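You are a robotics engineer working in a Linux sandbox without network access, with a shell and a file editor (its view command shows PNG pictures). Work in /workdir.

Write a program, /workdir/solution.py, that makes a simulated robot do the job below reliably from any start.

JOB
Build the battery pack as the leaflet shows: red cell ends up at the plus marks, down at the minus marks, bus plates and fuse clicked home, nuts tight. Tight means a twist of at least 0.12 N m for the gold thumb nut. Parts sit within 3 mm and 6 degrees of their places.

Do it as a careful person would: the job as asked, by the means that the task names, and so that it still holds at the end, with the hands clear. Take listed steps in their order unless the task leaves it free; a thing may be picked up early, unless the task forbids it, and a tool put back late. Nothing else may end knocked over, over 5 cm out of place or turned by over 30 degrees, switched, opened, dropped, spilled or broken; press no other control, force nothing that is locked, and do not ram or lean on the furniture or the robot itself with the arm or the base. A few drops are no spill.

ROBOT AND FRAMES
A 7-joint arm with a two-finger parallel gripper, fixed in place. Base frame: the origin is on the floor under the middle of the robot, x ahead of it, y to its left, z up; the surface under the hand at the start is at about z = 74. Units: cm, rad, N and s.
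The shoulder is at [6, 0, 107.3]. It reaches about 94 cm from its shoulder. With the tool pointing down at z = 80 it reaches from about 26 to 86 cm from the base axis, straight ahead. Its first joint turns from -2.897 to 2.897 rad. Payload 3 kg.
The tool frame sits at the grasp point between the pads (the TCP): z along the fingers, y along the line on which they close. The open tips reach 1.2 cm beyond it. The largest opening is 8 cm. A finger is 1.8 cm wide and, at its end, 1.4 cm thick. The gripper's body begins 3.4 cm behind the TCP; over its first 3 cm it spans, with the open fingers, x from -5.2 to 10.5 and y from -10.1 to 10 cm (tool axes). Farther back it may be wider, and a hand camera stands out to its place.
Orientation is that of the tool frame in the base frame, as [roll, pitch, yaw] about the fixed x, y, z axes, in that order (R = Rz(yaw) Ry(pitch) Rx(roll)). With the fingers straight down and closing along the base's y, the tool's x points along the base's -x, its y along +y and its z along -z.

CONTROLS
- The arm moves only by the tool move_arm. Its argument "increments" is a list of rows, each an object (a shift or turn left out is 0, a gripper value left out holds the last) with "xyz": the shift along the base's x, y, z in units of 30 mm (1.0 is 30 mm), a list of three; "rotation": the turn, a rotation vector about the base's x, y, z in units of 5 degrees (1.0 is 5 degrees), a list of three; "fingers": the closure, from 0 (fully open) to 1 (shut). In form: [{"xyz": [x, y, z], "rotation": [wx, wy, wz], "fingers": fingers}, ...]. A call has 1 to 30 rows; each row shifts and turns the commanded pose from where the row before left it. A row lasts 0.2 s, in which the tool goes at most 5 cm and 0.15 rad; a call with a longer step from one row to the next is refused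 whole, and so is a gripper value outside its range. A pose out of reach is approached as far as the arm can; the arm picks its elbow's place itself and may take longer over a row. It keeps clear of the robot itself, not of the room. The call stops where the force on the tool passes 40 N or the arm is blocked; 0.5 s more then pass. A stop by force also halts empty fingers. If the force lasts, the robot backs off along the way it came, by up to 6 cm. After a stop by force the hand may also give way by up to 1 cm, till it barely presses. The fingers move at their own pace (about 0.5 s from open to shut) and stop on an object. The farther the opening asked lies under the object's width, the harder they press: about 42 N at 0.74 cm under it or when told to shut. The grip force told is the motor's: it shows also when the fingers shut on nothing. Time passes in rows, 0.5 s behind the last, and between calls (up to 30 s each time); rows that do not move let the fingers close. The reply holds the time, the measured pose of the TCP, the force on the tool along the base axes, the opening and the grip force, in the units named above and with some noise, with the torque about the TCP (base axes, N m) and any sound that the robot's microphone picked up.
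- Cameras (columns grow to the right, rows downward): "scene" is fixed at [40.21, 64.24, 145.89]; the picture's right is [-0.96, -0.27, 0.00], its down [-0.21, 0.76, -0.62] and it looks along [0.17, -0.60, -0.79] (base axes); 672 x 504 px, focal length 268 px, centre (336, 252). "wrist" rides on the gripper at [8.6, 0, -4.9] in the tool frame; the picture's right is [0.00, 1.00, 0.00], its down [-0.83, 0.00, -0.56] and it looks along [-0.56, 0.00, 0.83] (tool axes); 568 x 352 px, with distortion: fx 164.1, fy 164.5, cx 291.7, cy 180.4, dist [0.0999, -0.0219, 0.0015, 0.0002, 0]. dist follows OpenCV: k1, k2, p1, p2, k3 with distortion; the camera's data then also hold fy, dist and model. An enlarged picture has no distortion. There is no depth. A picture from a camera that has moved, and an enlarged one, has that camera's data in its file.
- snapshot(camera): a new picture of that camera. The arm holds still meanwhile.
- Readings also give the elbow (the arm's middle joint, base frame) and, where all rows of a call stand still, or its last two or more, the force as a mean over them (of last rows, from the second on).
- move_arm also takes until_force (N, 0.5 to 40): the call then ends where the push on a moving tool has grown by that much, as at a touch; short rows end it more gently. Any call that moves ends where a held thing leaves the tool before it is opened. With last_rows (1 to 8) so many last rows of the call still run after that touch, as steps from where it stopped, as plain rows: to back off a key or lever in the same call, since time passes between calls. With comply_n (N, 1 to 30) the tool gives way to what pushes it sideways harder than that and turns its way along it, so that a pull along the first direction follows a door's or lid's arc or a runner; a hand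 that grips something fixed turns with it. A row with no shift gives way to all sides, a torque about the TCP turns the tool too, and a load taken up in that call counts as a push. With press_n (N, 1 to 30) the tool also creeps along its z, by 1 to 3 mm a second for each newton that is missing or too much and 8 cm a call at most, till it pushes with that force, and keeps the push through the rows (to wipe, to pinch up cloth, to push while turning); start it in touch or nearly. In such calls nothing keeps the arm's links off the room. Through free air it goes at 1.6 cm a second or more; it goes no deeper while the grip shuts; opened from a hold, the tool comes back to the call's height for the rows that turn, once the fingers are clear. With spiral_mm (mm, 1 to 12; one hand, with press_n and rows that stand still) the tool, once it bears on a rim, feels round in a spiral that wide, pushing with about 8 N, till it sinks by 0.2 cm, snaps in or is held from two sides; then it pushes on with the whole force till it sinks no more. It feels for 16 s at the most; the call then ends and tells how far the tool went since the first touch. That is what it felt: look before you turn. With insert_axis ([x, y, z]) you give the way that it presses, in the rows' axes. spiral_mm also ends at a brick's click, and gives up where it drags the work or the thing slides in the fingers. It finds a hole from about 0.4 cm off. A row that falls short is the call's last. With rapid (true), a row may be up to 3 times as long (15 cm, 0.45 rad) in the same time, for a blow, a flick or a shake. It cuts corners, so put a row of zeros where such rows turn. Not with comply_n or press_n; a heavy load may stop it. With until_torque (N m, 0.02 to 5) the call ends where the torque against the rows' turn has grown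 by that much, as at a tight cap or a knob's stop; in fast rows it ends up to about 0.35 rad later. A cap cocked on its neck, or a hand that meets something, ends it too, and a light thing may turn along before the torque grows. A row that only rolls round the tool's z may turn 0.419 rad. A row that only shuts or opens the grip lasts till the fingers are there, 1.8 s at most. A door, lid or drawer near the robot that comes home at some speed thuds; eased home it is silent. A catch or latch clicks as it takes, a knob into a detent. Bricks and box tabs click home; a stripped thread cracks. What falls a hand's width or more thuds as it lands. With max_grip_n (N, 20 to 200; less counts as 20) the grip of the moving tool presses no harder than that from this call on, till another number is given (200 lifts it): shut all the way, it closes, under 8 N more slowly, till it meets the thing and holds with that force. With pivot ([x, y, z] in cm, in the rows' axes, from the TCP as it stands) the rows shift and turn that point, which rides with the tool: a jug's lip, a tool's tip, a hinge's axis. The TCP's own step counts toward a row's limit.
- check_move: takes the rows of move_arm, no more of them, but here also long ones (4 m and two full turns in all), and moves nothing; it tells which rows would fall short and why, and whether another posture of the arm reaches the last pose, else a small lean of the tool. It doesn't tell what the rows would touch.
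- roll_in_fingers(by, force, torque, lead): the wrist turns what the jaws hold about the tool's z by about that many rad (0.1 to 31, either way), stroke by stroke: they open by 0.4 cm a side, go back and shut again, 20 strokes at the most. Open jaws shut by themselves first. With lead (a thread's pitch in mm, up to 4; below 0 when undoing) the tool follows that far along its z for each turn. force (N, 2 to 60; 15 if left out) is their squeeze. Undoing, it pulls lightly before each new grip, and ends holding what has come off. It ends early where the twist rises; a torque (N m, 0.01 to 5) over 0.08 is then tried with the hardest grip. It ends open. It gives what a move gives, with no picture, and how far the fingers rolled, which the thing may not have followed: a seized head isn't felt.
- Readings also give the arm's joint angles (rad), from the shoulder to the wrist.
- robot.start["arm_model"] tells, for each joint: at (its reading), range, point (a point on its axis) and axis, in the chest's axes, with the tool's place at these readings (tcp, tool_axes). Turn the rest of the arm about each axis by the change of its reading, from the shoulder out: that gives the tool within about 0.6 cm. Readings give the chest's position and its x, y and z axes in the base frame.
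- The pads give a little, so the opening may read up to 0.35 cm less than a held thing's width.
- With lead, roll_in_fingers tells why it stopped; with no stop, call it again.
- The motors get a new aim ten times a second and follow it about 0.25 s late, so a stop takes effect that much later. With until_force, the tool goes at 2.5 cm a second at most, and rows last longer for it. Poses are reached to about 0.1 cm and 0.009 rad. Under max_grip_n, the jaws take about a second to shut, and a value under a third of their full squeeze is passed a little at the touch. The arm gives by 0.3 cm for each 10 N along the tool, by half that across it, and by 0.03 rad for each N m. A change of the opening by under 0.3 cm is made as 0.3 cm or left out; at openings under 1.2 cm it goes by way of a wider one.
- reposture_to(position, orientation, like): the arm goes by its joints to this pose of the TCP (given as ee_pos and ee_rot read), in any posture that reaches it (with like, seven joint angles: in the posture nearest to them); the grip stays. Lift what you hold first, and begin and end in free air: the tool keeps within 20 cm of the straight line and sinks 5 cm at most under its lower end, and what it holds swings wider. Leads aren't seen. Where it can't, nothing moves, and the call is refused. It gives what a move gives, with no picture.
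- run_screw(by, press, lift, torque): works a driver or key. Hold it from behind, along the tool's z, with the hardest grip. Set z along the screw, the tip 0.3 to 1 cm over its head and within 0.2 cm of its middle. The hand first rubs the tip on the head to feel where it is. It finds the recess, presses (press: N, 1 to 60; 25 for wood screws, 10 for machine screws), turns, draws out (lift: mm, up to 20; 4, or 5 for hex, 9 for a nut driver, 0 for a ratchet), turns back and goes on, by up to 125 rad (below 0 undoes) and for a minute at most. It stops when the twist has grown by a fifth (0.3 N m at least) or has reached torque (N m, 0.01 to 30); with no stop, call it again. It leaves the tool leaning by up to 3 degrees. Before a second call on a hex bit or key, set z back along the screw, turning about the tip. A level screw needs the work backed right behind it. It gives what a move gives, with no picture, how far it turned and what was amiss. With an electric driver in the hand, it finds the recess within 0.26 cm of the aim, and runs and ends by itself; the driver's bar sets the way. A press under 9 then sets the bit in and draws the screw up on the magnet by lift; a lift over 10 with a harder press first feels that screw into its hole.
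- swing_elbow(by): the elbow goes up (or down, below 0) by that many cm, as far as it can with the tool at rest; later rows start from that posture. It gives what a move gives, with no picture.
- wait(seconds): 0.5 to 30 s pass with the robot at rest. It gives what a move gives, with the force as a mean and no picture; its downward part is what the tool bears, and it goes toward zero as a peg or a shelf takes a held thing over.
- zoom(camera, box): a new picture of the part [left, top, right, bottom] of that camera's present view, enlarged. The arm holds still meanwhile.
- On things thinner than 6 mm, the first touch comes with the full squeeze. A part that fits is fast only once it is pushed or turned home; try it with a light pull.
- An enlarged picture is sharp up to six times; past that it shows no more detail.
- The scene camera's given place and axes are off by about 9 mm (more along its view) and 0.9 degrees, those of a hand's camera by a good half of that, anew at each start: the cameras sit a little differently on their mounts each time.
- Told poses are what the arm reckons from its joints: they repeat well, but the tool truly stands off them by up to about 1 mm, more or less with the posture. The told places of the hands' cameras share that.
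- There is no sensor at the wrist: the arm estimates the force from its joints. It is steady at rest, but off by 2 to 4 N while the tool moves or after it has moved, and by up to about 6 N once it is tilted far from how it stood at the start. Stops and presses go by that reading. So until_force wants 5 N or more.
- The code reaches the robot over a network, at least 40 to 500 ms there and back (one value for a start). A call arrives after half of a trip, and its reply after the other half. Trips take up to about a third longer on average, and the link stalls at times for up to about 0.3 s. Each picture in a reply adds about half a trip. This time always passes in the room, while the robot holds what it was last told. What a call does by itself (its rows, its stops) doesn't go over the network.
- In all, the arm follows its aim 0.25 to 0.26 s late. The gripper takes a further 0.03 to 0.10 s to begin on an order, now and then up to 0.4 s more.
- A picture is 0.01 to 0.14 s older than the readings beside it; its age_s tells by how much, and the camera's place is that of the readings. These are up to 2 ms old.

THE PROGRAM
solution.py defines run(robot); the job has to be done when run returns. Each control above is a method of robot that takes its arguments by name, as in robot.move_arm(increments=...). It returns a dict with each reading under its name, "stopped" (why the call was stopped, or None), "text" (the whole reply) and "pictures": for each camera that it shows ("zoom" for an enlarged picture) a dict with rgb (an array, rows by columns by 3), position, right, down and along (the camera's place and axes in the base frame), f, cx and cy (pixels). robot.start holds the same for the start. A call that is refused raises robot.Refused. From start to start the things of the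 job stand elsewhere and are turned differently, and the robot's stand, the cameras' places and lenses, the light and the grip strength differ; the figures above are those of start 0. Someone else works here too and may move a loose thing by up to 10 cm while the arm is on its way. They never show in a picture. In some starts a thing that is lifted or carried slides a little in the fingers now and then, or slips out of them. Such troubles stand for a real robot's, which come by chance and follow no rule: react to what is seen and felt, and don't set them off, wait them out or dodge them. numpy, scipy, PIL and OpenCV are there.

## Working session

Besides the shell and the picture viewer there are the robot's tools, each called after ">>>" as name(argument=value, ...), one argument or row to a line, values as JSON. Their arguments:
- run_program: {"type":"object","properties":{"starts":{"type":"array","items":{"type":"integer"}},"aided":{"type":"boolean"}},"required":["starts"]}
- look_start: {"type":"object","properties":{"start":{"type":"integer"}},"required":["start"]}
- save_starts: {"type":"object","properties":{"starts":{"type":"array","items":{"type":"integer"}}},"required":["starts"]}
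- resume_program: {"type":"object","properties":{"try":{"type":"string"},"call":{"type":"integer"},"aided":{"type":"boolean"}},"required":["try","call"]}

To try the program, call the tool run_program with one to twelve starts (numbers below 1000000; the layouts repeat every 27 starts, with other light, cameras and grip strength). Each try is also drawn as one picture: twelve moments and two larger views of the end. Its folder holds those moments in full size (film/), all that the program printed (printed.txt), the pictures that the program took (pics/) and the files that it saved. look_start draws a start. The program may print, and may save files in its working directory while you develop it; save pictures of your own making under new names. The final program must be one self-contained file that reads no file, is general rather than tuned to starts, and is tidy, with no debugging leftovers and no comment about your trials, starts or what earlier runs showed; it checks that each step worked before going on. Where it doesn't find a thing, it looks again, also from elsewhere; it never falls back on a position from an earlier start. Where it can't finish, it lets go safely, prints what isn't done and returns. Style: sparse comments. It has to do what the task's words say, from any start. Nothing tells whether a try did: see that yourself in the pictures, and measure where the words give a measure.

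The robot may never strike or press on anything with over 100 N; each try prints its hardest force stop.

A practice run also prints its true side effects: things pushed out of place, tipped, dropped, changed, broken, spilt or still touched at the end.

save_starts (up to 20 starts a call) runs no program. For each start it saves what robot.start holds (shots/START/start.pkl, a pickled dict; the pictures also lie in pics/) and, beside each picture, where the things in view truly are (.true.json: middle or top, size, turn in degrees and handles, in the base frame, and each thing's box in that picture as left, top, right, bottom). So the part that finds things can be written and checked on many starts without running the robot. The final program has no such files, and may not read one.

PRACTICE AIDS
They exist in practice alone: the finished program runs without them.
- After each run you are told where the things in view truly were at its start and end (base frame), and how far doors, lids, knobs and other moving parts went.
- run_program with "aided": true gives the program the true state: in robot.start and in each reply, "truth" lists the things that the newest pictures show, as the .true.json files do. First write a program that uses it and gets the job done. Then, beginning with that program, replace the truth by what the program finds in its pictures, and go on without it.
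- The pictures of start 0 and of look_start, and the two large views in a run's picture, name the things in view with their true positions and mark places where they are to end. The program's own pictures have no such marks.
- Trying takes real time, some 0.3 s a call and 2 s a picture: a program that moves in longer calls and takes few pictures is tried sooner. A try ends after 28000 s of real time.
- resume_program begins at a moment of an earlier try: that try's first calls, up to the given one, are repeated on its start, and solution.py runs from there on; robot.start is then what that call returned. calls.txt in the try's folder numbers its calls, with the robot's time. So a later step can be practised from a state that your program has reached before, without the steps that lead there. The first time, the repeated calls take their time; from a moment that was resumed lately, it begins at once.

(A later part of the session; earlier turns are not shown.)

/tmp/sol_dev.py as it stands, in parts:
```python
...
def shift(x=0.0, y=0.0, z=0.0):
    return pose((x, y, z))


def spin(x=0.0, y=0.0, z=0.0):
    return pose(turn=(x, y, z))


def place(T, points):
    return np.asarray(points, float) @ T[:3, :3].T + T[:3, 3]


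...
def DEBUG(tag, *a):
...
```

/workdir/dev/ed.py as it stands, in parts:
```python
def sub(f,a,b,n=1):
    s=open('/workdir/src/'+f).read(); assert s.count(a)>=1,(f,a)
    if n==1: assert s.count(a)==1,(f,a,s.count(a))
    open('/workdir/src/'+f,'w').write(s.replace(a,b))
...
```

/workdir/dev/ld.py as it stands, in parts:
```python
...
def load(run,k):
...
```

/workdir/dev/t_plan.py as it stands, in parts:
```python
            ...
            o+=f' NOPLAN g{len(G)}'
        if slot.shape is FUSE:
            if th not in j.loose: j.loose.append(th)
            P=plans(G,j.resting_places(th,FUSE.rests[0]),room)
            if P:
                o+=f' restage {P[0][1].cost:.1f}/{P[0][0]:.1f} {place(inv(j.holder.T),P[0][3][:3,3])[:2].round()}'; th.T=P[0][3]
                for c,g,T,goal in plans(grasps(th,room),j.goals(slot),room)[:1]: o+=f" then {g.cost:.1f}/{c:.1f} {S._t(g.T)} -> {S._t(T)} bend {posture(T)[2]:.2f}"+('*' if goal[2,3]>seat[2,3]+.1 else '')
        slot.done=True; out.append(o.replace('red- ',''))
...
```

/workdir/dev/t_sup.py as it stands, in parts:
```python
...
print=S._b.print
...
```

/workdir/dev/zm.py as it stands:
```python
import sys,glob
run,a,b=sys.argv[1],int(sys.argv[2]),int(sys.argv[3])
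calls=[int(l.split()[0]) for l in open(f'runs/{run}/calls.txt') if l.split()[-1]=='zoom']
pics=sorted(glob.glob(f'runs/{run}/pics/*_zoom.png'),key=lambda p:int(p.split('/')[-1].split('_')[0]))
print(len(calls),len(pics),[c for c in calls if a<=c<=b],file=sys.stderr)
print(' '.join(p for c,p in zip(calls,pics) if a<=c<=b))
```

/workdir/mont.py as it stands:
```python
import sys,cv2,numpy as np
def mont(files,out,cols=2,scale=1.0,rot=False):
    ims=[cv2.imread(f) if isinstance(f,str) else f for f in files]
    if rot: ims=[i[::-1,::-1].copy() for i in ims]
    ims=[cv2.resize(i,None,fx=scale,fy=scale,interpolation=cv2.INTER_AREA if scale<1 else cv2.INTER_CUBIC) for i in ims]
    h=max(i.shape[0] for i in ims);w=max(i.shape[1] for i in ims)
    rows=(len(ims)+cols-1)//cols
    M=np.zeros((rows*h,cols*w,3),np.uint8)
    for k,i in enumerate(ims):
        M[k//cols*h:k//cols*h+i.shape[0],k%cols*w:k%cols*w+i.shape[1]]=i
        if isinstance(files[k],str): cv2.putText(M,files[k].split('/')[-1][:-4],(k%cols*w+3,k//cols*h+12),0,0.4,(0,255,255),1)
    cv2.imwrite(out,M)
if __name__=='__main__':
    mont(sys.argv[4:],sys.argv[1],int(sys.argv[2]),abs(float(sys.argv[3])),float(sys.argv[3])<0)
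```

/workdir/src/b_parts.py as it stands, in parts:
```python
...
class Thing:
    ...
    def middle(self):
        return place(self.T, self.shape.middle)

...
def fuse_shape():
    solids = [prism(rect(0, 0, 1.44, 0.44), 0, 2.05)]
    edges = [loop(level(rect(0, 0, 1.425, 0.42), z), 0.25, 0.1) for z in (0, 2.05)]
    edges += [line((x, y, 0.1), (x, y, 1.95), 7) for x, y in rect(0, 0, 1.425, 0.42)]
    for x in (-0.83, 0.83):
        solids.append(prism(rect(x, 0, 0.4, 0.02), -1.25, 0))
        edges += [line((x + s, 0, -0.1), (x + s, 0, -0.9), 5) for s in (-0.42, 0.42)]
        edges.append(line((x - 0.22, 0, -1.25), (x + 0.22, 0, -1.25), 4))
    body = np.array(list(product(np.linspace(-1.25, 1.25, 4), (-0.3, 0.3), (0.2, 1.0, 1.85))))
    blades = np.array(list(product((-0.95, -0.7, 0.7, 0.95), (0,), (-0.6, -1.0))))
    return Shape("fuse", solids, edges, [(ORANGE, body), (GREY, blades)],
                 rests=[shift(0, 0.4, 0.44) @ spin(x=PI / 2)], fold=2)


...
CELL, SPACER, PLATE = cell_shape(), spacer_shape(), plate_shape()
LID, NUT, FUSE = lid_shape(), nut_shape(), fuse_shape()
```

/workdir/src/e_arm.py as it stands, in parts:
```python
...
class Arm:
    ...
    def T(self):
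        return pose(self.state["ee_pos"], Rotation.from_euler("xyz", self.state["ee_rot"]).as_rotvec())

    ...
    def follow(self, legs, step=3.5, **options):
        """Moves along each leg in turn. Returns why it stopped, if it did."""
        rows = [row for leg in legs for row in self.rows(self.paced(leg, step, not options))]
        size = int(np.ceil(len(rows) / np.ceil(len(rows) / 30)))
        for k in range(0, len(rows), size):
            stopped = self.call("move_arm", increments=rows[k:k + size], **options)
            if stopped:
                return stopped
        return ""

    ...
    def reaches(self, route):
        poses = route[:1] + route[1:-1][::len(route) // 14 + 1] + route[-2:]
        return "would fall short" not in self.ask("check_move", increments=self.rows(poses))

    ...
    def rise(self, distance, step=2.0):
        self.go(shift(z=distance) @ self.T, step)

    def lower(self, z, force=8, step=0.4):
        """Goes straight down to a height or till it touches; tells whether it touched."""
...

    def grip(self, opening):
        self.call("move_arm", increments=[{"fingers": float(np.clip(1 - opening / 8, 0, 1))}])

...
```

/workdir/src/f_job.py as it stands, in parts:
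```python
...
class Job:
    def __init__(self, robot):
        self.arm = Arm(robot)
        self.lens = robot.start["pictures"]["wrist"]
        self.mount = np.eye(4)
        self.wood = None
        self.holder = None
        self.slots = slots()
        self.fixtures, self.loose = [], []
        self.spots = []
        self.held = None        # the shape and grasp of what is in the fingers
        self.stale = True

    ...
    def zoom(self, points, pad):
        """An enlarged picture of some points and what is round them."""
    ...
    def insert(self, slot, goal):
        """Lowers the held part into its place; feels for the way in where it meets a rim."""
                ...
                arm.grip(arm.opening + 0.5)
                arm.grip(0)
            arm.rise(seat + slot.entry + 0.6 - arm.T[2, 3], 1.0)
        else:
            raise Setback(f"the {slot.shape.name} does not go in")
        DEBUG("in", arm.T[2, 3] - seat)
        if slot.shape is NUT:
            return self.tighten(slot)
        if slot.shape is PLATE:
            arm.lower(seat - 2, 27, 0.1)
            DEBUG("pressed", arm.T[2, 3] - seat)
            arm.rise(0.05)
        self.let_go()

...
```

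```bash
cd /workdir && sed -n 150,291p src/d_plan.py; sed -n 288,400p src/c_vision.py
```

```text
        if body_grade < 2 or body[:, 2].min() < self.bench + 0.45:
            return np.inf
        return total + self.COSTS[grade - 1] * 0.6 + self.COSTS[body_grade - 1] * 1.5

    def route(self, start, goal, opening, load):
        """Poses up, across and down that keep the hand and its load clear; None without a way."""
        a, b = to_polar(start), to_polar(goal)
        points = np.vstack([load, finger_skin(opening)])
        turn = norm((b - a)[3:]) + abs((b - a)[1])
        count = int(apart(start, goal) + 10 * turn) + 2
        lowest = self.bench + (8.6 if apart(start, goal) > 3 or turn > 0.25 else 0)
        for z in max(a[2], b[2]) + np.array([0, 1, 2, 3, 4.5, 6, 8, 10, 12, 15, 18, 22, 28]):
            across = [from_polar(np.r_[p[:2], z, p[3:]]) for p in np.linspace(a, b, count)]
            swept = (np.vstack([place(T, points), arm_skin(T)]) for T in across)
            if all(P[:, 2].min() > lowest and self.grade(P) == len(self.MARGINS) for P in swept):
                return [start, *across, goal]
        return None


# A firm grasp is fit for inserting a part, an awkward one at need, a rough one only for moving it aside.
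FIRM, AWKWARD, ROUGH = range(3)
ROUGH_COST = 9


@dataclass(eq=False)
class Grasp:
    T: np.ndarray
    width: float
    span: float             # its width where the jaws meet it askew
    opening: float
    held: np.ndarray        # the thing in the tool's frame
    cost: float
    rank: int


def holds(thing):
    """Where a thing can be pinched: centre, yaw, width, height of the tips, cost."""
    T, shape = thing.T, thing.shape
    foot, top = thing.corners[:, 2].min(), thing.corners[:, 2].max()
    along, axis = heading(T[:2, 0]), heading(T[:2, 2])
    all_round = np.arange(0, PI, PI / 12)
    if shape is CELL and standing(thing):
        depths = (2.5, 0), (1.6, 0.6)
        return [(thing.middle, yaw, 2.08, top - depth, cost) for yaw in all_round for depth, cost in depths]
    if shape is CELL:
        centres = [(place(T, (0, 0, s)), s) for s in (-2.6, -1.9, -1, 0, 1, 1.9, 2.6)]
        across = [(c, axis, 2.08, c[2] - 0.88 + up, 0.1 * abs(s) + 2 * up) for c, s in centres for up in (0, 0.4)]
        return across + [(thing.middle, axis + PI / 2, 7.0, foot + up, 4 + up) for up in (0.3, 0.7)]
    if shape is NUT and standing(thing):
        return [(thing.middle, yaw, 1.64, foot + up, up) for yaw in all_round for up in (0.15, 0.4)]
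    if shape is NUT:
        across = [(place(T, (0, 0, z)), axis, 1.64, foot + 0.12, 0.5 * z) for z in (0.7, 1.3)]
        return across + [(thing.middle, axis + PI / 2, 1.2, foot + 0.12, ROUGH_COST)]
    if shape is PLATE:
        flange = T[2, 3] + 0.9 * np.sin(tilt(T))
        return [(thing.middle, along + k * PI / 2, 1.48, flange + up, up) for k in (0, 1) for up in (0.36, 0.6)]
    if shape is FUSE and standing(thing):
        return [(thing.middle, along + PI / 2, 2.86, foot + 2.0, 0), (thing.middle, along, 0.86, foot + 2.0, 0.5)]
    if shape is FUSE:
        ways = [(1.35, axis, 2.86, 0), (1.7, axis, 2.86, 0.8), (0.4, axis + PI / 2, 3.3, 2 * ROUGH_COST)]
        return [(place(T, (0, 0, z)), yaw, width, foot + up, cost + 4 * up)
                for z, yaw, width, cost in ways for up in (0.08, 0.32)]
    up = (0.45 if shape is LID else 0.2) - 2.6 * abs(T[2, 1])
    across = [(place(T, (x, 0, 0.6)), along, 5.27, T[2, 3] + x * T[2, 0] + up, 0.4 * abs(x))
              for x in (0, -1.5, 1.5, -3, 3, -4.2, 4.2)]
    if shape is LID:
        return across + [(place(T, (0.1, 0, 2.5)), along + PI / 2, 5.8, T[2, 3] + 1.95, 1.5)]
    return across + [(thing.middle, along + PI / 2, 5.56, T[2, 3] + 1.3, 4)]


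def squared(held, middle):
    """How a tilted thing will sit once the jaws have shut on it, and how far they turn it."""
    z = held[:3, 2]
    turn = np.cross(z, unit(z * ((0, 1, 0) if abs(z[1]) > 0.7 else (1, 0, 1))))
    return moved(held, pose(place(held, middle)), np.r_[0, 0, 0, turn]), norm(turn)


def rank_of(shape, held, lean, skew, cost):
    if cost >= ROUGH_COST:
        return ROUGH
    if shape in (SPACER, LID):
        return AWKWARD if skew or abs(lean) > 0.4 or abs(inv(held)[0, 3]) > 2 else FIRM
    return AWKWARD if {NUT: abs(lean) > 0.2, PLATE: abs(lean) > 0.4, FUSE: cost > 4.5}.get(shape) else FIRM


LEANS = np.radians([0, -10, 10, -20, 20, -29, 30, 40, 47, 52])
PLAYS = (1.3, 0), (0.7, 0.5), (0.35, 1.5)       # how much wider than a part the fingers open, and the cost


def grasps(thing, room):
    """The feasible grasps of a thing, best first."""
    # The jaws square up a flat-sided thing that they meet a little askew.
    most = {CELL: 0, NUT: 0, PLATE: 0.5, FUSE: 0.5}.get(thing.shape, 0.25)
    skews = [skew for skew in (0, -0.25, 0.25, -0.5, 0.5) if abs(skew) <= most]
    found = []
    for (centre, yaw, width, tips, cost), side, lean in product(holds(thing), (0, PI), LEANS):
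        z = tips + TIP * np.cos(lean) + 0.89 * abs(np.sin(lean))
        held, turn = squared(inv(tool((*centre[:2], z), yaw + side, lean)) @ thing.T, thing.shape.middle)
        for skew in skews:
            T = tool((*centre[:2], z), yaw + side + skew, lean)
            span = width * np.cos(skew) + 1.8 * abs(np.sin(skew)) + (width > 5) * abs(skew) + turn
            costs = [(room.cost(T, width, span + play) + extra, span + play) for play, extra in PLAYS]
            total, opening = min(costs)
            if total < np.inf:
                rough = skew != 0 if thing.shape is FUSE else lean > 0.6 and standing(thing) and thing.shape is not CELL
                total += cost + 8 * (abs(skew) + turn) + ROUGH_COST * rough
                rank = rank_of(thing.shape, held, lean, skew, total)
                found.append(Grasp(T, width, span, min(opening, 8.0), held, total, rank))
                if skew == 0:
                    break
    return sorted(found, key=lambda g: g.cost)


def turned(T, fold):
    """The poses that look alike for a thing of this symmetry."""
    count = fold or 24
    return [T @ spin(z=2 * PI * k / count) for k in range(count)]


RELEASE = 0.7


def landings(grasp, goals, room):
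    """For goals (pose, cost) of a held thing: cost, pose of the tool and goal, best first."""
    found, back = [], inv(grasp.held)
    for goal, cost in goals:
        T = goal @ back
        if T[2, 2] < -0.4 and abs(T[2, 1]) < 0.14:
            found.append((cost + room.cost(T, grasp.width, grasp.width + RELEASE), T, goal))
    return sorted((f for f in found if f[0] < np.inf), key=lambda f: f[0])


def plans(choices, goals, room):
    """Pairs of grasp and landing, best first."""
    found, best = [], np.inf
    for grasp in choices:
        if grasp.cost > best + 1 or len(found) > 15:
            break
        for cost, T, goal in landings(grasp, goals, room)[:2]:
            found.append((grasp.cost + cost, grasp, T, goal))
            best = min(best, grasp.cost + cost)
    return sorted(found, key=lambda f: f[0])
        if thing.shape in (TRAY, JIG) and (abs(place(inv(thing.T), spot))[:2] < thing.shape.corners.max(0)[:2]).all():
            return 0.4
    return 0.0


def candidates(shape, views, grid, most, known=(), shut=None):
    """Poses on the bench that the colours suggest for a shape, each with the views that show it."""
    spacing = norm(grid[0, 1] - grid[0, 0])
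    found = []
    for rest in shape.rests + [shift(z=STAND_Z)] * (shape is FUSE):
        points, colours = probes_of(Thing(shape, rest))
        points = points[colours == shape.colours[0]]
        upright = shape.fold == 0 and abs(rest[2, 2]) > 0.5
        votes = 0
        for z in np.percentile(points[:, 2], (15, 50, 85)):
            seen = np.array([v.colours(grid + z * UP) for v in views])
            evidence = EVIDENCE[shape.colours[0], seen]
            hits = (evidence > 0).sum(0) - upright * (evidence < -1).sum(0)
            votes = votes + np.maximum(hits, 0) / np.maximum((seen != KNOWN).sum(0), 1) / 3
        if shut is not None:
            votes[shut] = 0
        widths = 0.35 * np.ptp(points[:, :2], axis=0).min(), 1.5 * shape.radius
        votes = np.subtract(*(cv2.GaussianBlur(votes, (0, 0), w / spacing) for w in widths))
        for _ in range(most):
            peak = np.unravel_index(votes.argmax(), votes.shape)
            if votes[peak] < 0.1:
                break
            spot = grid[peak]
            votes[norm(grid - spot, axis=2) < (1.6 if upright else 0.8 * shape.radius + 0.4)] = 0
            near = [v for v in views if v.within(v.project(spot + 2 * UP), -0.5 * shape.radius * v.scale(spot))]
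            turns = 1 if upright else 4 // (shape.fold if shape.fold and rest[2, 2] > 0.5 else 1)
            slack = 0.8 if upright else 0.4 + 0.35 * shape.radius
            for k in range(turns if near else 0):
                start = Thing(shape, pose(spot + floor_under(spot, known) * UP, (0, 0, k * PI / 2)) @ rest)
                found.append((colour_search(start, near, (slack, slack, 0, 0, 0, 0 if upright else PI / 4)), near))
    return found


def fit_resting(thing, views, others):
    """Fits a thing as lying flat or, where several views clearly say so, as propped on something."""
    flat = refine(thing, views, resting_spread(thing), others)
    if len(views) < 2 or flat[1] > 0.93:
        return flat
    propped = max((refine(guess, views, resting_spread(thing, True), others, reaches=reaches)
                   for guess, reaches in ((flat[0], (6, 4, 3, 2)), (thing, (12, 9, 6, 4, 3, 2)))), key=support_of)
    return propped if propped[1] > flat[1] + 0.08 else flat


def clashes(thing, others):
    """Whether a thing would lie within another."""
    return any(norm(t.middle - thing.middle) < 1.2 and t.shape is thing.shape
               or any(s.contains(place(inv(t.T), thing.middle)) for s in t.shape.solids) for t in others)


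def detect(counts, views, grids, known):
    """Up to the given number of each shape on the grids (points, mask), best first; their pixels are then explained."""
    things, pool = [], []

    def lacking(shape):
        return counts[shape] - sum(t.shape is shape for t in things)

    # A poor fit is taken only when fresh searches have brought no good one.
    for least in (0.7, 0.7, 0.55, 0.4):
        for shape, (grid, shut) in product(filter(lacking, counts), grids):
            others = known + things
            for thing, near in candidates(shape, views, grid, 2 * lacking(shape) + 4, others, shut):
                if colour_merit(thing, near) > 0 and not clashes(thing, others):
                    pool.append(fit_resting(thing, near, others))
        while True:
            pool = [(thing, support) for thing, support in pool
                    if lacking(thing.shape) and all(norm(t.middle - thing.middle) > 1.5 for t in things)]
            merits = [colour_merit(thing, views) * support ** 2 if support > least else 0 for thing, support in pool]
            if max(merits, default=0) < 0.04:
                break
            thing, _ = pool.pop(int(np.argmax(merits)))
            things.append(thing)
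            for view in views:
                view.explain(thing)
    return things


def backdrop(views, grid, behind):
    """Where on the grid, within the part behind the work, something large and pale (the leaflet) stands."""
    spacing = norm(grid[0, 1] - grid[0, 0])
    seen = np.array([v.colours(grid) for v in views])
    unseen = (seen == KNOWN).all(0)
    covered = cv2.medianBlur(np.uint8(behind & ~unseen & ~np.isin(seen, BARE).any(0)), 7)
    disc = cv2.getStructuringElement(cv2.MORPH_ELLIPSE, (2 * int(1.7 / spacing) + 1,) * 2)
    count, labels = cv2.connectedComponents(cv2.morphologyEx(covered, cv2.MORPH_OPEN, disc))
    unseen[:, -3:] = True
    beyond = cv2.dilate(np.uint8(unseen), disc) > 0
    blobs = [labels == k for k in range(1, count)]
    return [b for b in blobs if (b & beyond).any() and (seen[:, b] == GREY).any(0).sum() * spacing ** 2 > 25]


def standing(thing):
    return abs(thing.T[2, 2]) > 0.8


def resting_spread(thing, propped=False):
    """How far a thing at rest may be off its assumed pose."""
    round_ = thing.shape.fold == 0 and standing(thing)
    return 1, 1, 0.15 * propped, 0.05 * propped, 0.05 * propped, 0 if round_ else 0.3


def bench_grid(frame, xs, ys, spacing):
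    x, y = np.meshgrid(np.arange(*xs, spacing), np.arange(*ys, spacing))
    return place(frame, np.dstack([x, y, 0 * x]))


def find_holder(view, bench):
    grid = bench_grid(shift(*view.eye[:2], bench), (-60, 60), (-60, 60), 0.5)
    rough = [thing for thing, _ in candidates(HOLDER, [view], grid, 6) if colour_merit(thing, [view]) > 0]
```

```bash
cd /workdir && python3 - <<'E'
import sys; sys.path.insert(0,'dev')
from ed import *
sub('b_parts.py',"rests=[shift(0, 0.4, 0.44) @ spin(x=PI / 2)], fold=2)","rests=[shift(0, 0.4, 0.44) @ spin(x=PI / 2), shift(-0.4, 0, 1.44) @ spin(y=PI / 2)], fold=2)")
sub('d_plan.py',"""    if shape is FUSE:
        ways""","""    if shape is FUSE and abs(T[2, 0]) > 0.8:
        return [(place(T, (0, 0, z)), axis, 0.86, foot + up, up) for z in (1.35, 1.7) for up in (0.2, 0.6)]
    if shape is FUSE:
        ways""")
sub('e_arm.py','''    def grip(self, opening):''','''    def push_in(self, z):
        """Presses down in small steps till something clicks or the hand is at a height, then eases off."""
        clicks = self.clicks
        for _ in range(9):
            if self.clicks > clicks or self.T[2, 3] < z or self.state["force"][2] > 22:
                break
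            self.rise(-0.12)
        self.rise(GIVE * max(self.state["force"][2], 1))

    def grip(self, opening):''')
sub('e_arm.py','''PLAIN = ''','''GIVE = 0.023                            # how far the arm gives for each newton
PLAIN = ''')
sub('f_job.py','''        if slot.shape is PLATE:
            arm.lower(seat - 2, 27, 0.1)''','''        if slot.shape is FUSE:
            # Let go half way in, it may spring out.
            arm.push_in(seat + 0.1)
            DEBUG("pushed", arm.T[2, 3] - seat, arm.state["force"])
        if slot.shape is PLATE:
            arm.lower(seat - 2, 27, 0.1)''')
sub('f_job.py','''        self.held = None
        self.arm.rise(rise, 1.2)''','''        DEBUG("open", self.arm.T[2, 3], self.arm.state["force"])
        self.held = None
        self.arm.rise(rise, 1.2)''')
E
./build.sh; python3 -c "
import solution as s
print([abs(r[2,2]-1) for r in s.FUSE.rests], [s.Thing(s.FUSE,r).middle.round(2) for r in s.FUSE.rests])"; cat dev/rs.sh; cat dev/t_sup.py; python3 - <<'E'
import pickle
d=pickle.load(open('/workdir/runs/041_start201/state14.pkl','rb')); d['stale']=True
pickle.dump(d,open('/tmp/s201.pkl','wb'))
E
echo /tmp/s201.pkl > dev/resume.txt
```

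```text
[np.float64(0.9999999999999998), np.float64(0.9999999999999998)] [array([0.  , 0.  , 0.44]), array([-0.  ,  0.  ,  1.44])]
#!/bin/sh
# rs.sh RUN SLOT : sets up a resume, prints the call number
echo /workdir/runs/$1/state$2.pkl > /workdir/dev/resume.txt
t=$(grep -E "^\[[0-9]+\] slot $2 " /workdir/runs/$1/log.txt | sed 's/.* t //')
awk -v t=$t '$2<=t+0.05{n=$1} END{print n}' /workdir/runs/$1/calls.txt
import sys; sys.path.insert(0,'/workdir/dev')
from ld import *
import re
from t_det import truth
print=S._b.print
S.print=lambda *a:None
def first(run):
    t=float(re.search(r'^\[(\d+)\] survey',open(f'/workdir/runs/{run}/log.txt').read(),re.M).group(1))
    j=load(run,0); j.fixtures=j.fixtures[:1]
    for s in j.slots: s.done=False
    return j,t
if __name__=='__main__':
  orig=S.fit_resting
  for d in sorted(sum((glob.glob(f'/workdir/runs/{a}*') for a in sys.argv[1:]),[])):
    run=d.split('/')[-1]; sup={}
    def fr(*a):
        r=orig(*a); sup[id(r[0])]=r; return r
    S.fit_resting=fr
    try: j,t=first(run)
    except Exception as e: print(run,e); continue
    t0=time.time(); resurvey(j,run,t); tr=truth(int(run.split('start')[1])%27)
    miss={s.name:j.missing(s) for s in (*STOCK,TRAY,STAND) if j.missing(s)}
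    far=[(t.shape.name,t.middle.round(1).tolist()) for t in j.loose if min([norm(t.middle-x['centre']) for x in tr if t.shape.name.split()[-1] in x['name']]+[9])>.35]
    low=[(t.shape.name,round(sup[id(t)][1],2)) for t in j.loose+j.fixtures if id(t) in sup and sup[id(t)][1]<0.75]
    bad=sorted([(round(s,2),t.shape.name) for t,s in sup.values() if s>0.4 and all(norm(t.middle-o.middle)>3 for o in j.things())],reverse=True)[:3]
    print(run,len(j.spots),[t.shape.name[:4] for t in j.fixtures].count('leaf'),f'{time.time()-t0:.0f}s miss',miss,'far',far,'low',low,'false',[(float(a),b) for a,b in bad[:1]],play(j),flush=True)
```

>>> resume_program(
  try="040_start201",
  call=590,
)

```text
start 201: the program ran to its end; ended at 1349 s after 81 calls; force stops 0; side effects: none; picture: runs/045_start201/film.png
truly, at the start (base frame, cm): lithium cell middle [18.0, 74.9, 77.5], turned 73.0 degrees; lithium cell middle [24.5, 65.1, 77.9], turned 135.0 degrees; lithium cell middle [21.1, 68.4, 77.9], turned 135.0 degrees; lithium cell middle [21.1, 61.7, 77.9], turned 135.0 degrees; lithium cell middle [32.5, 77.8, 77.5], turned 175.0 degrees; lithium cell middle [27.9, 68.4, 77.9], turned 135.0 degrees; lithium cell middle [24.5, 71.8, 77.9], turned 135.0 degrees; lithium cell middle [31.3, 71.8, 77.9], turned 135.0 degrees; grey cell spacer middle [47.8, 31.3, 75.0], turned 127.0 degrees; blue pack lid middle [53.4, 44.6, 75.7], turned -47.0 degrees; copper bus plate middle [36.0, 66.9, 74.6], turned -31.0 degrees; copper bus plate middle [44.5, 62.4, 74.6], turned -51.0 degrees; gold thumb nut middle [34.1, 42.9, 74.6], turned -123.0 degrees; gold thumb nut middle [45.9, 44.0, 74.6], turned -40.0 degrees; orange fuse middle [49.5, 56.6, 74.4],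 turned 33.0 degrees; cell holder middle [34.6, 51.6, 79.4], turned -45.0 degrees
truly, at the end (base frame, cm): lithium cell middle [34.7, 49.8, 78.4], turned 43.0 degrees; lithium cell middle [31.1, 53.3, 78.4], turned 105.0 degrees; lithium cell middle [36.5, 48.0, 78.4], turned 147.0 degrees; lithium cell middle [32.9, 51.5, 78.4], turned 128.0 degrees; grey cell spacer middle [34.7, 51.6, 81.6], turned 135.0 degrees; blue pack lid middle [34.6, 51.6, 83.5], turned -45.0 degrees; gold thumb nut middle [30.2, 55.9, 84.1], turned -127.0 degrees; gold thumb nut middle [39.1, 47.2, 84.1], turned -99.0 degrees; orange fuse middle [33.9, 52.3, 85.3], turned -45.0 degrees; cell holder middle [34.7, 51.6, 79.4], turned -45.0 degrees; battery pack leaflet middle [53.3, 79.4, 87.3], turned -37.0 degrees
[1349] []
```

```bash
cd /workdir && cut -c1-230 runs/045_start201/log.txt; rm dev/resume.txt; python3 mont.py /tmp/m1.png 3 0.7 $(ls runs/045_start201/d0*.jpg | grep -v survey)
```

```text
[0] slot 14 fuse [0.7, 1.2, 0.7, 0.9, -0.3, 2.1, -2.6] t 1229.5
   [1232] z 104.38 w 3.61 F [0.8, 1.0, -2.0] ['out of reach, approached as far as the arm can: row 7 (row 7: the arm is stretched; short by 1.3 cm and 0.0 rad)']
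   [ reposture [1.031, -0.3, 0.04, 2.374, 0.012, 1.068, -0.005] lowest elbow 114.5
[1282] survey d001 holder [34.64, 51.5, 74.02] yaw -45.1 tilt 0.0 mount [0.18, -0.1, -1.27] ['jig', 'tray', 'fuse stand', 'leaflet'] ['fuse[23.4, 29.1, 75.5]t89']
[1293] relook d002 fuse [23.22, 28.81, 75.49] yaw 72.5 tilt 88.6 d [-0.03, 0.07, 0.0] sup 0.82 col 1.01
[1293] plan cost 1.5/2.8 w 0.86 open 2.2 [23.7, 30.4, 75.7] turn 13 lean 47 -> [34.1, 52.1, 87.1] turn 72 lean -42
[1301] near d003 fuse [23.2, 28.92, 75.49] yaw 70.2 tilt 88.6 d [-0.01, 0.11, 0.0] sup 0.77 col 1.00
[1307] held d004 d [-0.3, 0.09, 0.1] [0.7, -1.5, 1.4] sup 0.82
[1314] held d005 d [-0.02, -0.0, -0.07] [-0.0, 0.8, 0.0] sup 0.53
   [1326] z 87.8 w 0.82 F [1.4, 0.6, 0.2] ['touch']
[1326] blocked 1.38
   [1332] z 87.02 w 0.82 F [3.1, 2.4, 0.0] ['the tool went since the first touch: [-0.4, 0.17, -0.77]', 'stopped in row 3: it sank and bears again, or is held from two sides; the commanded pose is now the measured one']
[1332] in 0.6
   [1338] z 86.62 w 0.82 F [1.3, -0.2, 8.2] ['heard: snap']
[1339] pushed 0.19 [1.9, 0.4, 2.9]
[1340] open 86.48 [2.2, 0.9, -0.5]
[1349] pack d [-0.05, 0.01, 0.0] 0.2 sup 0.81
[1349] part d006 [-0.0, -0.01, 0.07] sup 0.84 tilt 3.3 True
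!!! []
```

View /tmp/m1.png

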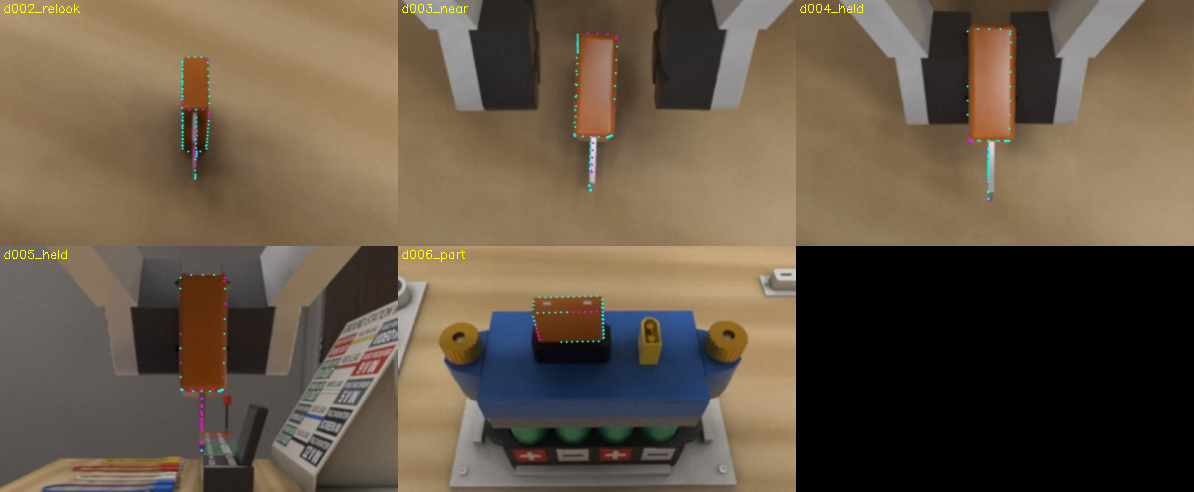

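```bash
cd /workdir && N=$(grep roll_in runs/040_start206/calls.txt | tail -1 | cut -d' ' -f1); sed -n "$N,\$p" runs/040_start206/calls.txt | awk '{printf "%s:%s:%s ", $1,$2,$4} END {print ""}' | sed 's/move_arm/m/g; s/check_move/c/g' | cut -c1-1500; python3 mont.py /tmp/m1.png 6 0.4 $(python3 dev/zm.py 040_start206 $((N+7)) 999 | tr ' ' '\n' | while read p; do python3 - "$p" <<'E'
import sys,json
p=sys.argv[1]; j=json.load(open(p.replace('.png','.json')))
if j['position'][2]<96: print(p)
E
done); grep -A14 "slot 14" runs/041_start206/log.txt | cut -c1-200
```

```text
624:1181.5:roll_in_fingers 625:1182.4:m 626:1184.0:m 627:1185.3:m 628:1185.5:c 629:1188.4:m 630:1188.5:zoom 631:1189.8:c 632:1189.9:c 633:1190.8:m 634:1191.0:c 635:1195.1:m 636:1195.2:zoom 637:1196.3:c 638:1196.5:c 639:1197.6:m 640:1197.7:c 641:1201.4:m 642:1201.6:zoom 643:1203.4:m 644:1204.5:m 645:1204.8:c 646:1208.2:m 647:1208.4:zoom 648:1209.4:c 649:1209.6:c 650:1210.7:m 651:1210.8:c 652:1214.5:m 653:1214.7:zoom 654:1216.2:m 655:1217.6:m 656:1218.7:m 657:1221.4:m 658:1222.5:m 659:1222.7:c 660:1226.9:m 661:1227.1:zoom 662:1227.4:c 663:1230.1:m 664:1230.3:zoom 665:1230.6:c 666:1233.3:m 667:1233.5:zoom 668:1233.8:c 669:1236.5:m 670:1236.6:zoom 671:1237.0:c 672:1239.4:m 673:1239.6:zoom 674:1239.9:c 675:1242.6:m 676:1242.8:zoom 677:1243.2:c 678:1245.8:m 679:1246.0:zoom 680:1246.3:c 681:1249.0:m 682:1249.1:zoom 683:1249.5:c 684:1251.8:m 685:1251.9:zoom 686:1252.3:c 687:1254.9:m 688:1255.1:zoom 689:1255.4:c 690:1258.1:m 691:1258.2:zoom 692:1258.6:c 693:1261.2:m 694:1261.4:zoom 695:1264.3:c 696:1264.5:c 697:1265.4:m 698:1265.6:c 699:1272.3:m 700:1272.5:zoom 701:1273.5:c 702:1273.7:c 703:1274.8:m 704:1275.0:c 705:1278.6:m 706:1278.8:zoom 707:1280.4:m 708:1281.2:m 709:1282.3:m 710:1283.1:m 711:1284.0:m 712:1286.7:m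 713:1287.7:m 714:1288.0:c 715:1294.2:m 716:1294.4:zoom 717:1294.7:c 718:1297.4:m 719:1297.5:zoom 720:1297.8:c 721:1300.5:m 722:1300.7:zoom 723:1301.0:c 724:1303.7:m 725:1303.8:zoom 726:1304.1:c 727:1306.8:m 728:1307.0:zoom 729:1307.3:c 730:1310.0:m 731:1310.1:zoom 732:131
[1198] slot 14 fuse [0.3, 0.1, -0.0, 2.4, 0.0, 0.7, 0.2] t 1198.2
[1207] relook d081 fuse [73.43, -11.83, 74.5] yaw 138.3 tilt 90.0 d [-0.07, 0.08, 0.0] sup 0.78 col 1.13
[1207] plan cost 3.0/4.9 w 2.86 open 4.2 [72.2, -10.7, 75.6] turn 147 lean 30 -> [57.3, 12.8, 87.1] turn 165 lean -60
[1214] near d082 fuse [73.41, -11.75, 74.5] yaw 139.5 tilt 90.0 d [-0.02, 0.07, 0.0] sup 0.72 col 1.00
[1218] held d083 d [-0.06, 0.01, -0.03] [0.0, 0.0, -0.0] sup 0.54
[1225] held d084 d [-0.07, 0.03, -0.04] [-0.0, -0.0, 0.1] sup 0.94
   [1230] z 87.22 w 2.82 F [-3.4, 0.7, -2.8] ['touch']
[1230] in 0.72
[1244] pack d [-0.0, 0.01, 0.0] 0.27 sup 0.85
[1244] part d085 [-0.01, 0.0, -0.1] sup 0.49 tilt 0.8 True
[1248] pack d [-0.01, -0.02, 0.0] 0.09 sup 0.89
[1248] part d086 [0.01, -0.0, 0.71] sup 0.97 tilt 1.0 True
   [1264] z 88.19 w 0.0 F [-0.4, 1.2, 4.1] ['heard: snap', 'touch']
[1264] pressed home -0.02
[1269] pack d [0.01, 0.02, 0.0] -0.03 sup 0.84179 179 [636, 642, 647, 653, 661, 664, 667, 670, 673, 676, 679, 682, 685, 688, 691, 694, 700, 706, 716, 719, 722, 725, 728, 731, 734, 737, 740, 743, 746, 749, 752, 755, 758, 761, 764, 767, 773, 779, 791, 794, 797, 800, 803, 806, 809, 812, 815, 818, 821, 824, 830, 836, 840, 843, 858, 862, 873]
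```

View /tmp/m1.png

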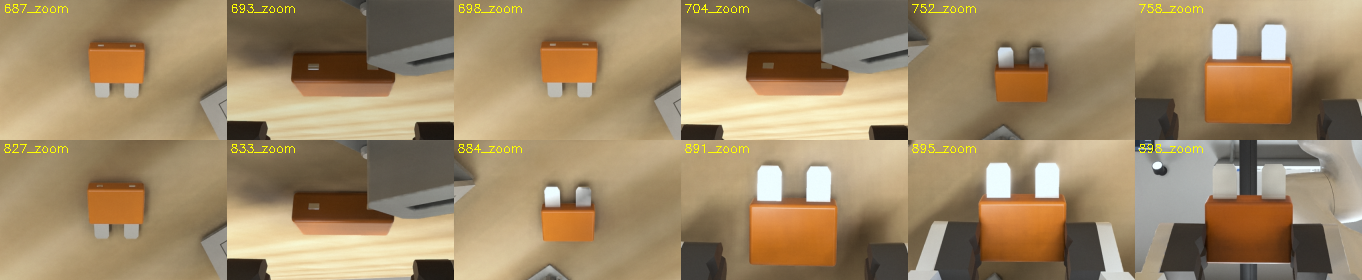

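```bash
cd /workdir && grep survey runs/041_start206/log.txt | cut -c1-330; python3 - <<'E'
import glob,re
n=m=0
for f in sorted(glob.glob('runs/0[3-4]*/log.txt')):
    for l in open(f):
        if '] survey' in l:
            n+=1
            if 'fuse stand' not in l: m+=1; print(f, l[:12])
print(n,m)
E
sed -n 1,150p src/d_plan.py
```

```text
[82] survey d001 holder [56.1, 11.89, 74.06] yaw -90.0 tilt 0.0 mount [0.43, -0.15, 0.12] ['jig', 'leaflet', 'tray', 'fuse stand'] ['cell[56.5, 24.7, 77.6]t0', 'cell[69.0, 41.0, 77.6]t0', 'cell[68.0, 28.6, 78.0]t180', 'cell[53.6, 28.6, 78.0]t180', 'cell[63.2, 28.6, 78.0]t0', 'cell[58.4, 33.4, 78.0]t180', 'cell[47.7, 37.5, 77.6]t
[615] survey d055 holder [56.12, 11.94, 74.06] yaw -90.3 tilt 0.0 mount [0.43, -0.15, 0.12] ['jig', 'tray', 'fuse stand', 'leaflet'] ['lid[62.3, -11.9, 75.7]t0', 'bus plate[67.7, 14.2, 74.6]t0', 'fuse[73.2, -11.6, 74.5]t90', 'nut[63.0, 3.0, 74.7]t0', 'nut[63.4, 12.5, 74.7]t0']
[1000] survey d075 holder [56.2, 11.82, 74.06] yaw -90.2 tilt 0.0 mount [0.43, -0.15, 0.12] ['jig', 'tray', 'fuse stand', 'leaflet'] ['fuse[73.2, -11.6, 74.5]t90', 'nut[50.1, -13.2, 74.7]t0']
103 0


# ---------------------------------------------------------------- the hand and its room

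DOWN = spin(y=PI)
TIP = 1.22
SHOULDER = np.array([6.0, 0.0, 107.3])
CAMERA = np.array([[0, -0.8275, -0.5615, 8.6], [1, 0, 0, 0], [0, -0.5615, 0.8275, -4.9], [0, 0, 0, 1]])


def side_profile(xz, hy):
    return Solid([(x, s * hy, z) for x, z in xz for s in (-1, 1)])


def skin(solid, step):
    """Points all over a solid's surface."""
    points = []
    for a, b, c in solid.corners[ConvexHull(solid.corners).simplices]:
        n = int(2 * max(norm(b - a), norm(c - a), norm(c - b)) / step) + 2
        i, j = np.triu_indices(n)
        points.append(a + np.outer(i, b - a) / (n - 1) + np.outer(n - 1 - j, c - a) / (n - 1))
    points = np.vstack([solid.corners, *points])
    return points[np.unique((points / step).round(), axis=0, return_index=True)[1]]


FINGER = [Solid(np.vstack([level(rect(0, 0.7, 0.89, 0.7), TIP), level(rect(0, 0.77, 0.92, 0.77), -0.8)])),
          Solid(np.vstack([level(rect(0, 1.05, 0.92, 0.5), -0.8), level(rect(0, 2.1, 1.1, 0.7), -3.4)]))]
FINGER_SKIN = np.vstack([skin(FINGER[0], 0.25), skin(FINGER[1], 0.4)])
BODY_SKIN = np.vstack([
    skin(prism(rect(0, 0, 2.3, 10.2), -10.5, -3.4), 0.8),
    skin(prism(rect(-3.7, 0, 1.5, 1.9), -10.5, -4.6), 0.6),
    skin(side_profile([(7, -5.2), (9.3, -4.5), (10.9, -6.2), (9.5, -9), (7, -8)], 1.8), 0.6),
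    skin(side_profile([(7.5, -7), (9.5, -9), (4, -13.5), (2, -10.5)], 1.0), 0.8),
    skin(prism(ring(0, 0, 7), -32, -10.5), 2.0)])
FOREARM_SKIN = np.vstack([
    skin(Solid([(x, y, z) for x, z in ring(0, 0, 5.8) for y in (-6, 13)]), 1.5),
    skin(Solid(np.vstack([level(rect(0, 9, 5, 4), 0), level(ring(0, 0, 7), -24), level(ring(0, 0, 7), -38)])), 2.0)])


def fingers(T, opening):
    solids = [Solid((s.corners + (0, opening / 2, 0)) * (1, side, 1)) for s in FINGER for side in (-1, 1)]
    return Thing(Shape("fingers", solids, [], []), T)


def tool(xyz, yaw, lean=0.0):
    """Fingers down, closing square to yaw; a positive lean raises the camera's side."""
    return pose(xyz, (0, 0, yaw)) @ spin(y=lean) @ DOWN


def to_polar(T):
    """Radius, azimuth, height, wrist turn and tilt vector: a pose in terms that blend well."""
    x, y, z = T[:3, 3] - SHOULDER * (1, 1, 0)
    azimuth = np.arctan2(y, x)
    T = spin(z=-azimuth) @ T
    lean = unit(np.cross(-UP, T[:3, 2])) * np.arccos(np.clip(-T[2, 2], -1, 1))
    turn = heading((pose(turn=-lean) @ T @ DOWN)[:2, 0])
    return np.array([np.hypot(x, y), azimuth, z, (turn + 0.75 * PI) % (2 * PI) - 0.75 * PI, *lean[:2]])


def from_polar(p):
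    radius, azimuth, z, turn, *lean = p
    return shift(*SHOULDER[:2]) @ spin(z=azimuth) @ pose((radius, 0, z), (*lean, 0)) @ spin(z=turn) @ DOWN


def posture(T):
    """With the elbow up: the wrist's frame, its distance from the shoulder, its bend and its turn."""
    z = T[:3, 2]
    flange = T[:3, 3] - 20.7 * z - SHOULDER
    plain = offset = unit(np.cross(z, (-flange[1], flange[0], 0)))
    for _ in range(3):
        centre = flange - 8.8 * offset
        stretch = norm(centre)
        slope = np.arcsin(centre[2] / stretch) - np.arccos(min((stretch + 476 / stretch) / 78.6, 1)) - 0.21
        forearm = np.r_[unit(centre[:2]) * np.cos(slope), np.sin(slope)]
        offset = unit(forearm - (forearm @ z) * z) * np.sign(forearm @ plain)
    hinge = np.cross(offset, z)
    W = np.vstack([np.c_[np.cross(hinge, forearm), hinge, forearm, SHOULDER + centre], (0, 0, 0, 1)])
    turn = (np.arctan2(-hinge @ T[:3, 0], -offset @ T[:3, 0]) + 0.75 * PI) % (2 * PI) - 0.75 * PI
    return W, stretch, np.arctan2(forearm @ plain, forearm @ z), turn


def strain(T):
    """The cost of a pose for the arm; infinite where it is out of reach."""
    _, stretch, bend, turn = posture(T)
    lean = np.arccos(np.clip(-T[2, 2], -1, 1))
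    radius = norm((T[:3, 3] - SHOULDER)[:2])
    if not (24 < stretch < 71.6 and -1.9 < turn < 3.6 and bend > -0.45 and lean < 1.4 and radius > 28):
        return np.inf
    reach = 0.35 * max(stretch - 67, 0) + 10 * max(stretch - 70.5, 0)
    return reach + 0.12 * abs(turn - 0.5) + 1.5 * lean + 4 * max(0.35 - bend, 0)


def finger_skin(opening):
    return np.vstack([(FINGER_SKIN + (0, opening / 2, 0)) * (1, side, 1) for side in (-1, 1)])


def arm_skin(T):
    return np.vstack([place(T, BODY_SKIN), place(posture(T)[0], FOREARM_SKIN)])


class Room:
    """A height map of what stands on the bench."""
    CELL_SIZE, HALF = 0.125, 480
    MARGINS, COSTS = (0.12, 0.3, 0.6, 1.2), (2.5, 1.0, 0.3, 0.0)

    def __init__(self, centre, things):
        self.bench = centre[2]
        self.origin = centre[:2] - self.HALF * self.CELL_SIZE
        height = np.zeros((2 * self.HALF,) * 2, np.float32)
        for thing in things:
            for solid in thing.shape.solids:
                corners = place(thing.T, solid.corners)
                lo, hi = self.index(corners[:, :2].min(0)), self.index(corners[:, :2].max(0)) + 1
                planes = solid.planes @ inv(thing.T)
                x, y = (self.origin[k] + np.arange(lo[k], hi[k]) * self.CELL_SIZE for k in (0, 1))
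                top = np.full((len(x), len(y)), corners[:, 2].max())
                for a, b, c, d in planes[planes[:, 2] > 0.1]:
                    top = np.minimum(top, -(a * x[:, None] + b * y + d) / c)
                mask = np.zeros(top.shape, np.uint8)
                cv2.fillConvexPoly(mask, cv2.convexHull((self.index(corners[:, :2]) - lo)[:, ::-1].astype(np.int32)), 1)
                patch = height[lo[0]:hi[0], lo[1]:hi[1]]
                np.maximum(patch, top * mask, out=patch, casting="unsafe")
        self.maps = []
        for margin in self.MARGINS:
            size = 2 * round(margin / self.CELL_SIZE) + 1
            self.maps.append(cv2.dilate(height, cv2.getStructuringElement(cv2.MORPH_ELLIPSE, (size, size))))

    def index(self, xy):
        return np.clip(((xy - self.origin) / self.CELL_SIZE).round().astype(int), 0, 2 * self.HALF - 1)

    def grade(self, points):
        """How many of the margins the points keep."""
        i, j = self.index(points[:, :2]).T
        for k, (margin, height) in enumerate(zip(self.MARGINS, self.maps)):
            if (points[:, 2] < height[i, j] + min(margin, 0.6) * 0.6).any():
                return k
        return len(self.MARGINS)

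    def cost(self, T, width, opening):
        """The cost of the hand at a pose, its fingers going from one opening to another."""
        total = strain(T)
        if total == np.inf:
            return total
        tips = place(T, np.vstack([finger_skin(w) for w in {width, opening}]))
        grade = self.grade(tips)
        if grade == 0 or tips[:, 2].min() < self.bench:
            return np.inf
        body = arm_skin(T)
        body_grade = self.grade(body)
        if body_grade < 2 or body[:, 2].min() < self.bench + 0.45:
```

```bash
cd /workdir && cat > solution.py <<'E'
def run(robot):
    r = robot.start
    print(r["text"][:420])
    for k in range(14):
        r = robot.move_arm(increments=[{"xyz": [0, 0, -0.2 / 3]}, {}, {}])
        print(r["ee_pos"], r["force"], r["torque"], r["stopped"])
        if r["force"][2] > 12 or r["ee_pos"][2] < 75.55: break
    robot.zoom(camera="scene", box=[150, 170, 330, 305])
    robot.snapshot(camera="wrist")
E
```

```text
(no output)
```

>>> resume_program(
  try="040_start206",
  call=653,
)

```text
start 206: the program ran to its end; ended at 1233 s after 16 calls; force stops 0; side effects: lion nut2 is still touched; picture: runs/046_start206/film.png
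truly, at the start (base frame, cm): lithium cell middle [47.6, 37.6, 77.5], turned 39.0 degrees; lithium cell middle [56.4, 24.8, 77.5], turned -74.0 degrees; lithium cell middle [58.3, 33.5, 77.9], turned 90.0 degrees; lithium cell middle [53.5, 28.7, 77.9], turned 90.0 degrees; lithium cell middle [68.9, 41.1, 77.5], turned 67.0 degrees; lithium cell middle [63.1, 28.7, 77.9], turned 90.0 degrees; lithium cell middle [63.1, 33.5, 77.9], turned 90.0 degrees; lithium cell middle [67.9, 28.7, 77.9], turned 90.0 degrees; grey cell spacer middle [38.0, -5.2, 75.0], turned -9.0 degrees; blue pack lid middle [62.2, -11.7, 75.7], turned -82.0 degrees; copper bus plate middle [67.9, 20.6, 74.6], turned -99.0 degrees; copper bus plate middle [68.5, 10.3, 74.6], turned -69.0 degrees; gold thumb nut middle [62.9, 3.1, 74.6], turned 113.0 degrees; gold thumb nut middle [63.3, 12.7, 74.6], turned 171.0 degrees; orange fuse middle [73.1, -11.4, 74.4], turned -131.0 degrees
truly, at the end (base frame, cm): lithium cell middle [54.7, 10.8, 78.4], turned 8.0 degrees; lithium cell middle [54.7, 15.8, 78.4], turned -30.0 degrees; lithium cell middle [54.8, 8.3, 78.4], turned 92.0 degrees; lithium cell middle [54.7, 13.3, 78.4], turned 71.0 degrees; grey cell spacer middle [56.0, 12.0, 81.6], turned 90.0 degrees; blue pack lid middle [56.0, 12.0, 83.5], turned -90.0 degrees; gold thumb nut middle [55.9, 18.3, 84.1], turned -55.0 degrees; gold thumb nut middle [56.0, 5.9, 84.1], turned 151.0 degrees; orange fuse middle [73.1, -11.4, 74.4], turned -131.0 degrees; battery pack leaflet middle [87.7, 11.8, 87.3], turned -91.0 degrees; cell holder middle [56.0, 12.1, 79.4], turned -89.0 degrees
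5.04 times; it has an f, cx and cy of its own
[72.42, -10.89, 77.28] [-0.9, -0.2, 1.9] [0.18, -0.15, -0.03] None
[72.47, -10.92, 77.27] [-1.4, -0.1, 1.2] [0.06, -0.21, 0.02] None
[72.54, -10.91, 77.3] [-1.0, -0.6, 0.6] [0.05, -0.16, 0.0] None
[72.72, -11.07, 77.23] [-1.5, -0.3, 1.4] [0.06, -0.15, -0.03] stopped in row 3: the arm was blocked (forearm on something outside); the commanded pose is now the measured one
[72.8, -10.98, 77.22] [-0.4, 1.0, 0.9] [0.02, -0.13, -0.07] None
[72.86, -11.01, 77.25] [-0.4, -0.5, 0.4] [0.06, -0.1, -0.04] None
[72.97, -11.06, 77.22] [-0.4, -0.4, 0.7] [0.1, -0.1, -0.08] None
[73.09, -11.14, 77.22] [0.6, -1.4, 0.9] [0.21, -0.05, -0.11] None
[73.2, -11.19, 77.28] [-0.4, -1.1, -0.4] [0.15, -0.16, -0.06] stopped in row 2: the arm was blocked (forearm on something outside); the commanded pose is now the measured one
[73.33, -11.22, 77.27] [-1.0, -0.9, 0.2] [0.05, -0.21, -0.05] None
[73.37, -11.23, 77.29] [-1.2, -1.0, 1.2] [0.11, -0.2, -0.03] None
[73.47, -11.3, 77.27] [-1.0, -1.3, 0.7] [0.09, -0.17, 0.05] None
[73.55, -11.36, 77.23] [-0.4, -0.5, 0.6] [0.02, -0.11, -0.12] None
[73.69, -11.45, 77.22] [0.2, -0.9, -0.4] [0.09, -0.04, -0.18] stopped in row 2: the arm was blocked (forearm on something outside); the commanded pose is now the measured one
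```

```bash
cd /workdir && cat > solution.py <<'E'
import pickle
def run(robot):
    r = robot.wait(seconds=0.5)
    print(r["text"][:520])
    robot.snapshot(camera="scene")
    for k in range(3):
        r = robot.move_arm(increments=[{"xyz": [0, 0, -0.2 / 3]}, {}, {}])
        print(r["ee_pos"], r["force"], r["joint angles"], r["stopped"])
    robot.snapshot(camera="scene")
E
grep -l "forearm" runs/*/log.txt; grep -h "forearm\|was blocked" runs/0[2-4]*/log.txt | cut -c1-200 | head
```

```text
runs/016_start5/log.txt
```

>>> resume_program(
  try="040_start206",
  call=653,
)

```text
start 206: the program ran to its end; ended at 1220 s after 6 calls; force stops 0; side effects: lion nut2 is still touched; picture: runs/047_start206/film.png
truly, at the start (base frame, cm): lithium cell middle [47.6, 37.6, 77.5], turned 39.0 degrees; lithium cell middle [56.4, 24.8, 77.5], turned -74.0 degrees; lithium cell middle [58.3, 33.5, 77.9], turned 90.0 degrees; lithium cell middle [53.5, 28.7, 77.9], turned 90.0 degrees; lithium cell middle [68.9, 41.1, 77.5], turned 67.0 degrees; lithium cell middle [63.1, 28.7, 77.9], turned 90.0 degrees; lithium cell middle [63.1, 33.5, 77.9], turned 90.0 degrees; lithium cell middle [67.9, 28.7, 77.9], turned 90.0 degrees; grey cell spacer middle [38.0, -5.2, 75.0], turned -9.0 degrees; blue pack lid middle [62.2, -11.7, 75.7], turned -82.0 degrees; copper bus plate middle [67.9, 20.6, 74.6], turned -99.0 degrees; copper bus plate middle [68.5, 10.3, 74.6], turned -69.0 degrees; gold thumb nut middle [62.9, 3.1, 74.6], turned 113.0 degrees; gold thumb nut middle [63.3, 12.7, 74.6], turned 171.0 degrees; orange fuse middle [73.1, -11.4, 74.4], turned -131.0 degrees
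truly, at the end (base frame, cm): lithium cell middle [54.7, 10.7, 78.4], turned 7.0 degrees; lithium cell middle [54.7, 15.7, 78.4], turned -31.0 degrees; lithium cell middle [54.7, 8.2, 78.4], turned 91.0 degrees; lithium cell middle [54.7, 13.2, 78.4], turned 70.0 degrees; grey cell spacer middle [56.0, 11.9, 81.6], turned 90.0 degrees; blue pack lid middle [56.0, 11.9, 83.5], turned -90.0 degrees; gold thumb nut middle [55.9, 18.2, 84.1], turned -55.0 degrees; gold thumb nut middle [56.0, 5.8, 84.1], turned 150.0 degrees; orange fuse middle [73.1, -11.4, 74.4], turned -131.0 degrees; battery pack leaflet middle [87.7, 11.8, 87.3], turned -91.0 degrees; cell holder middle [56.0, 12.0, 79.4], turned -90.0 degrees
t: 1216.0
ee_pos: [72.33, -10.81, 77.34]
ee_rot: [3.138, 0.51, 2.423]
force: [-0.2, -0.6, 0.7]
mean force: [-0.32, -0.68, 0.77]
torque: [0.17, -0.12, -0.03]
gripper_width: 4.19
grasp_force: 0.0
joint angles: [0.374, 0.864, -0.494, 1.958, 0.187, 0.017, 0.639]
elbow: [34.21, 6.81, 122.32]
the forearm leant on something, up to 9 N
chest position: [-0.0, 0.01, 107.3]
chest axes: [[1.0, 0.0, 0.0002], [0.0, 1.0, 0.0], [-0.0002, 0.0, 1.0]]
[72.44, -10.91, 77.28] [-0.3, -0.3, 0.7] [0.368, 0.869, -0.492, 1.951, 0.188, 0.016, 0.639] None
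[72.51, -10.92, 77.26] [-0.1, -1.0, 0.0] [0.367, 0.871, -0.49, 1.95, 0.188, 0.014, 0.639] None
[72.57, -10.91, 77.29] [0.2, -1.1, -0.5] [0.367, 0.873, -0.489, 1.948, 0.188, 0.012, 0.639] None
```

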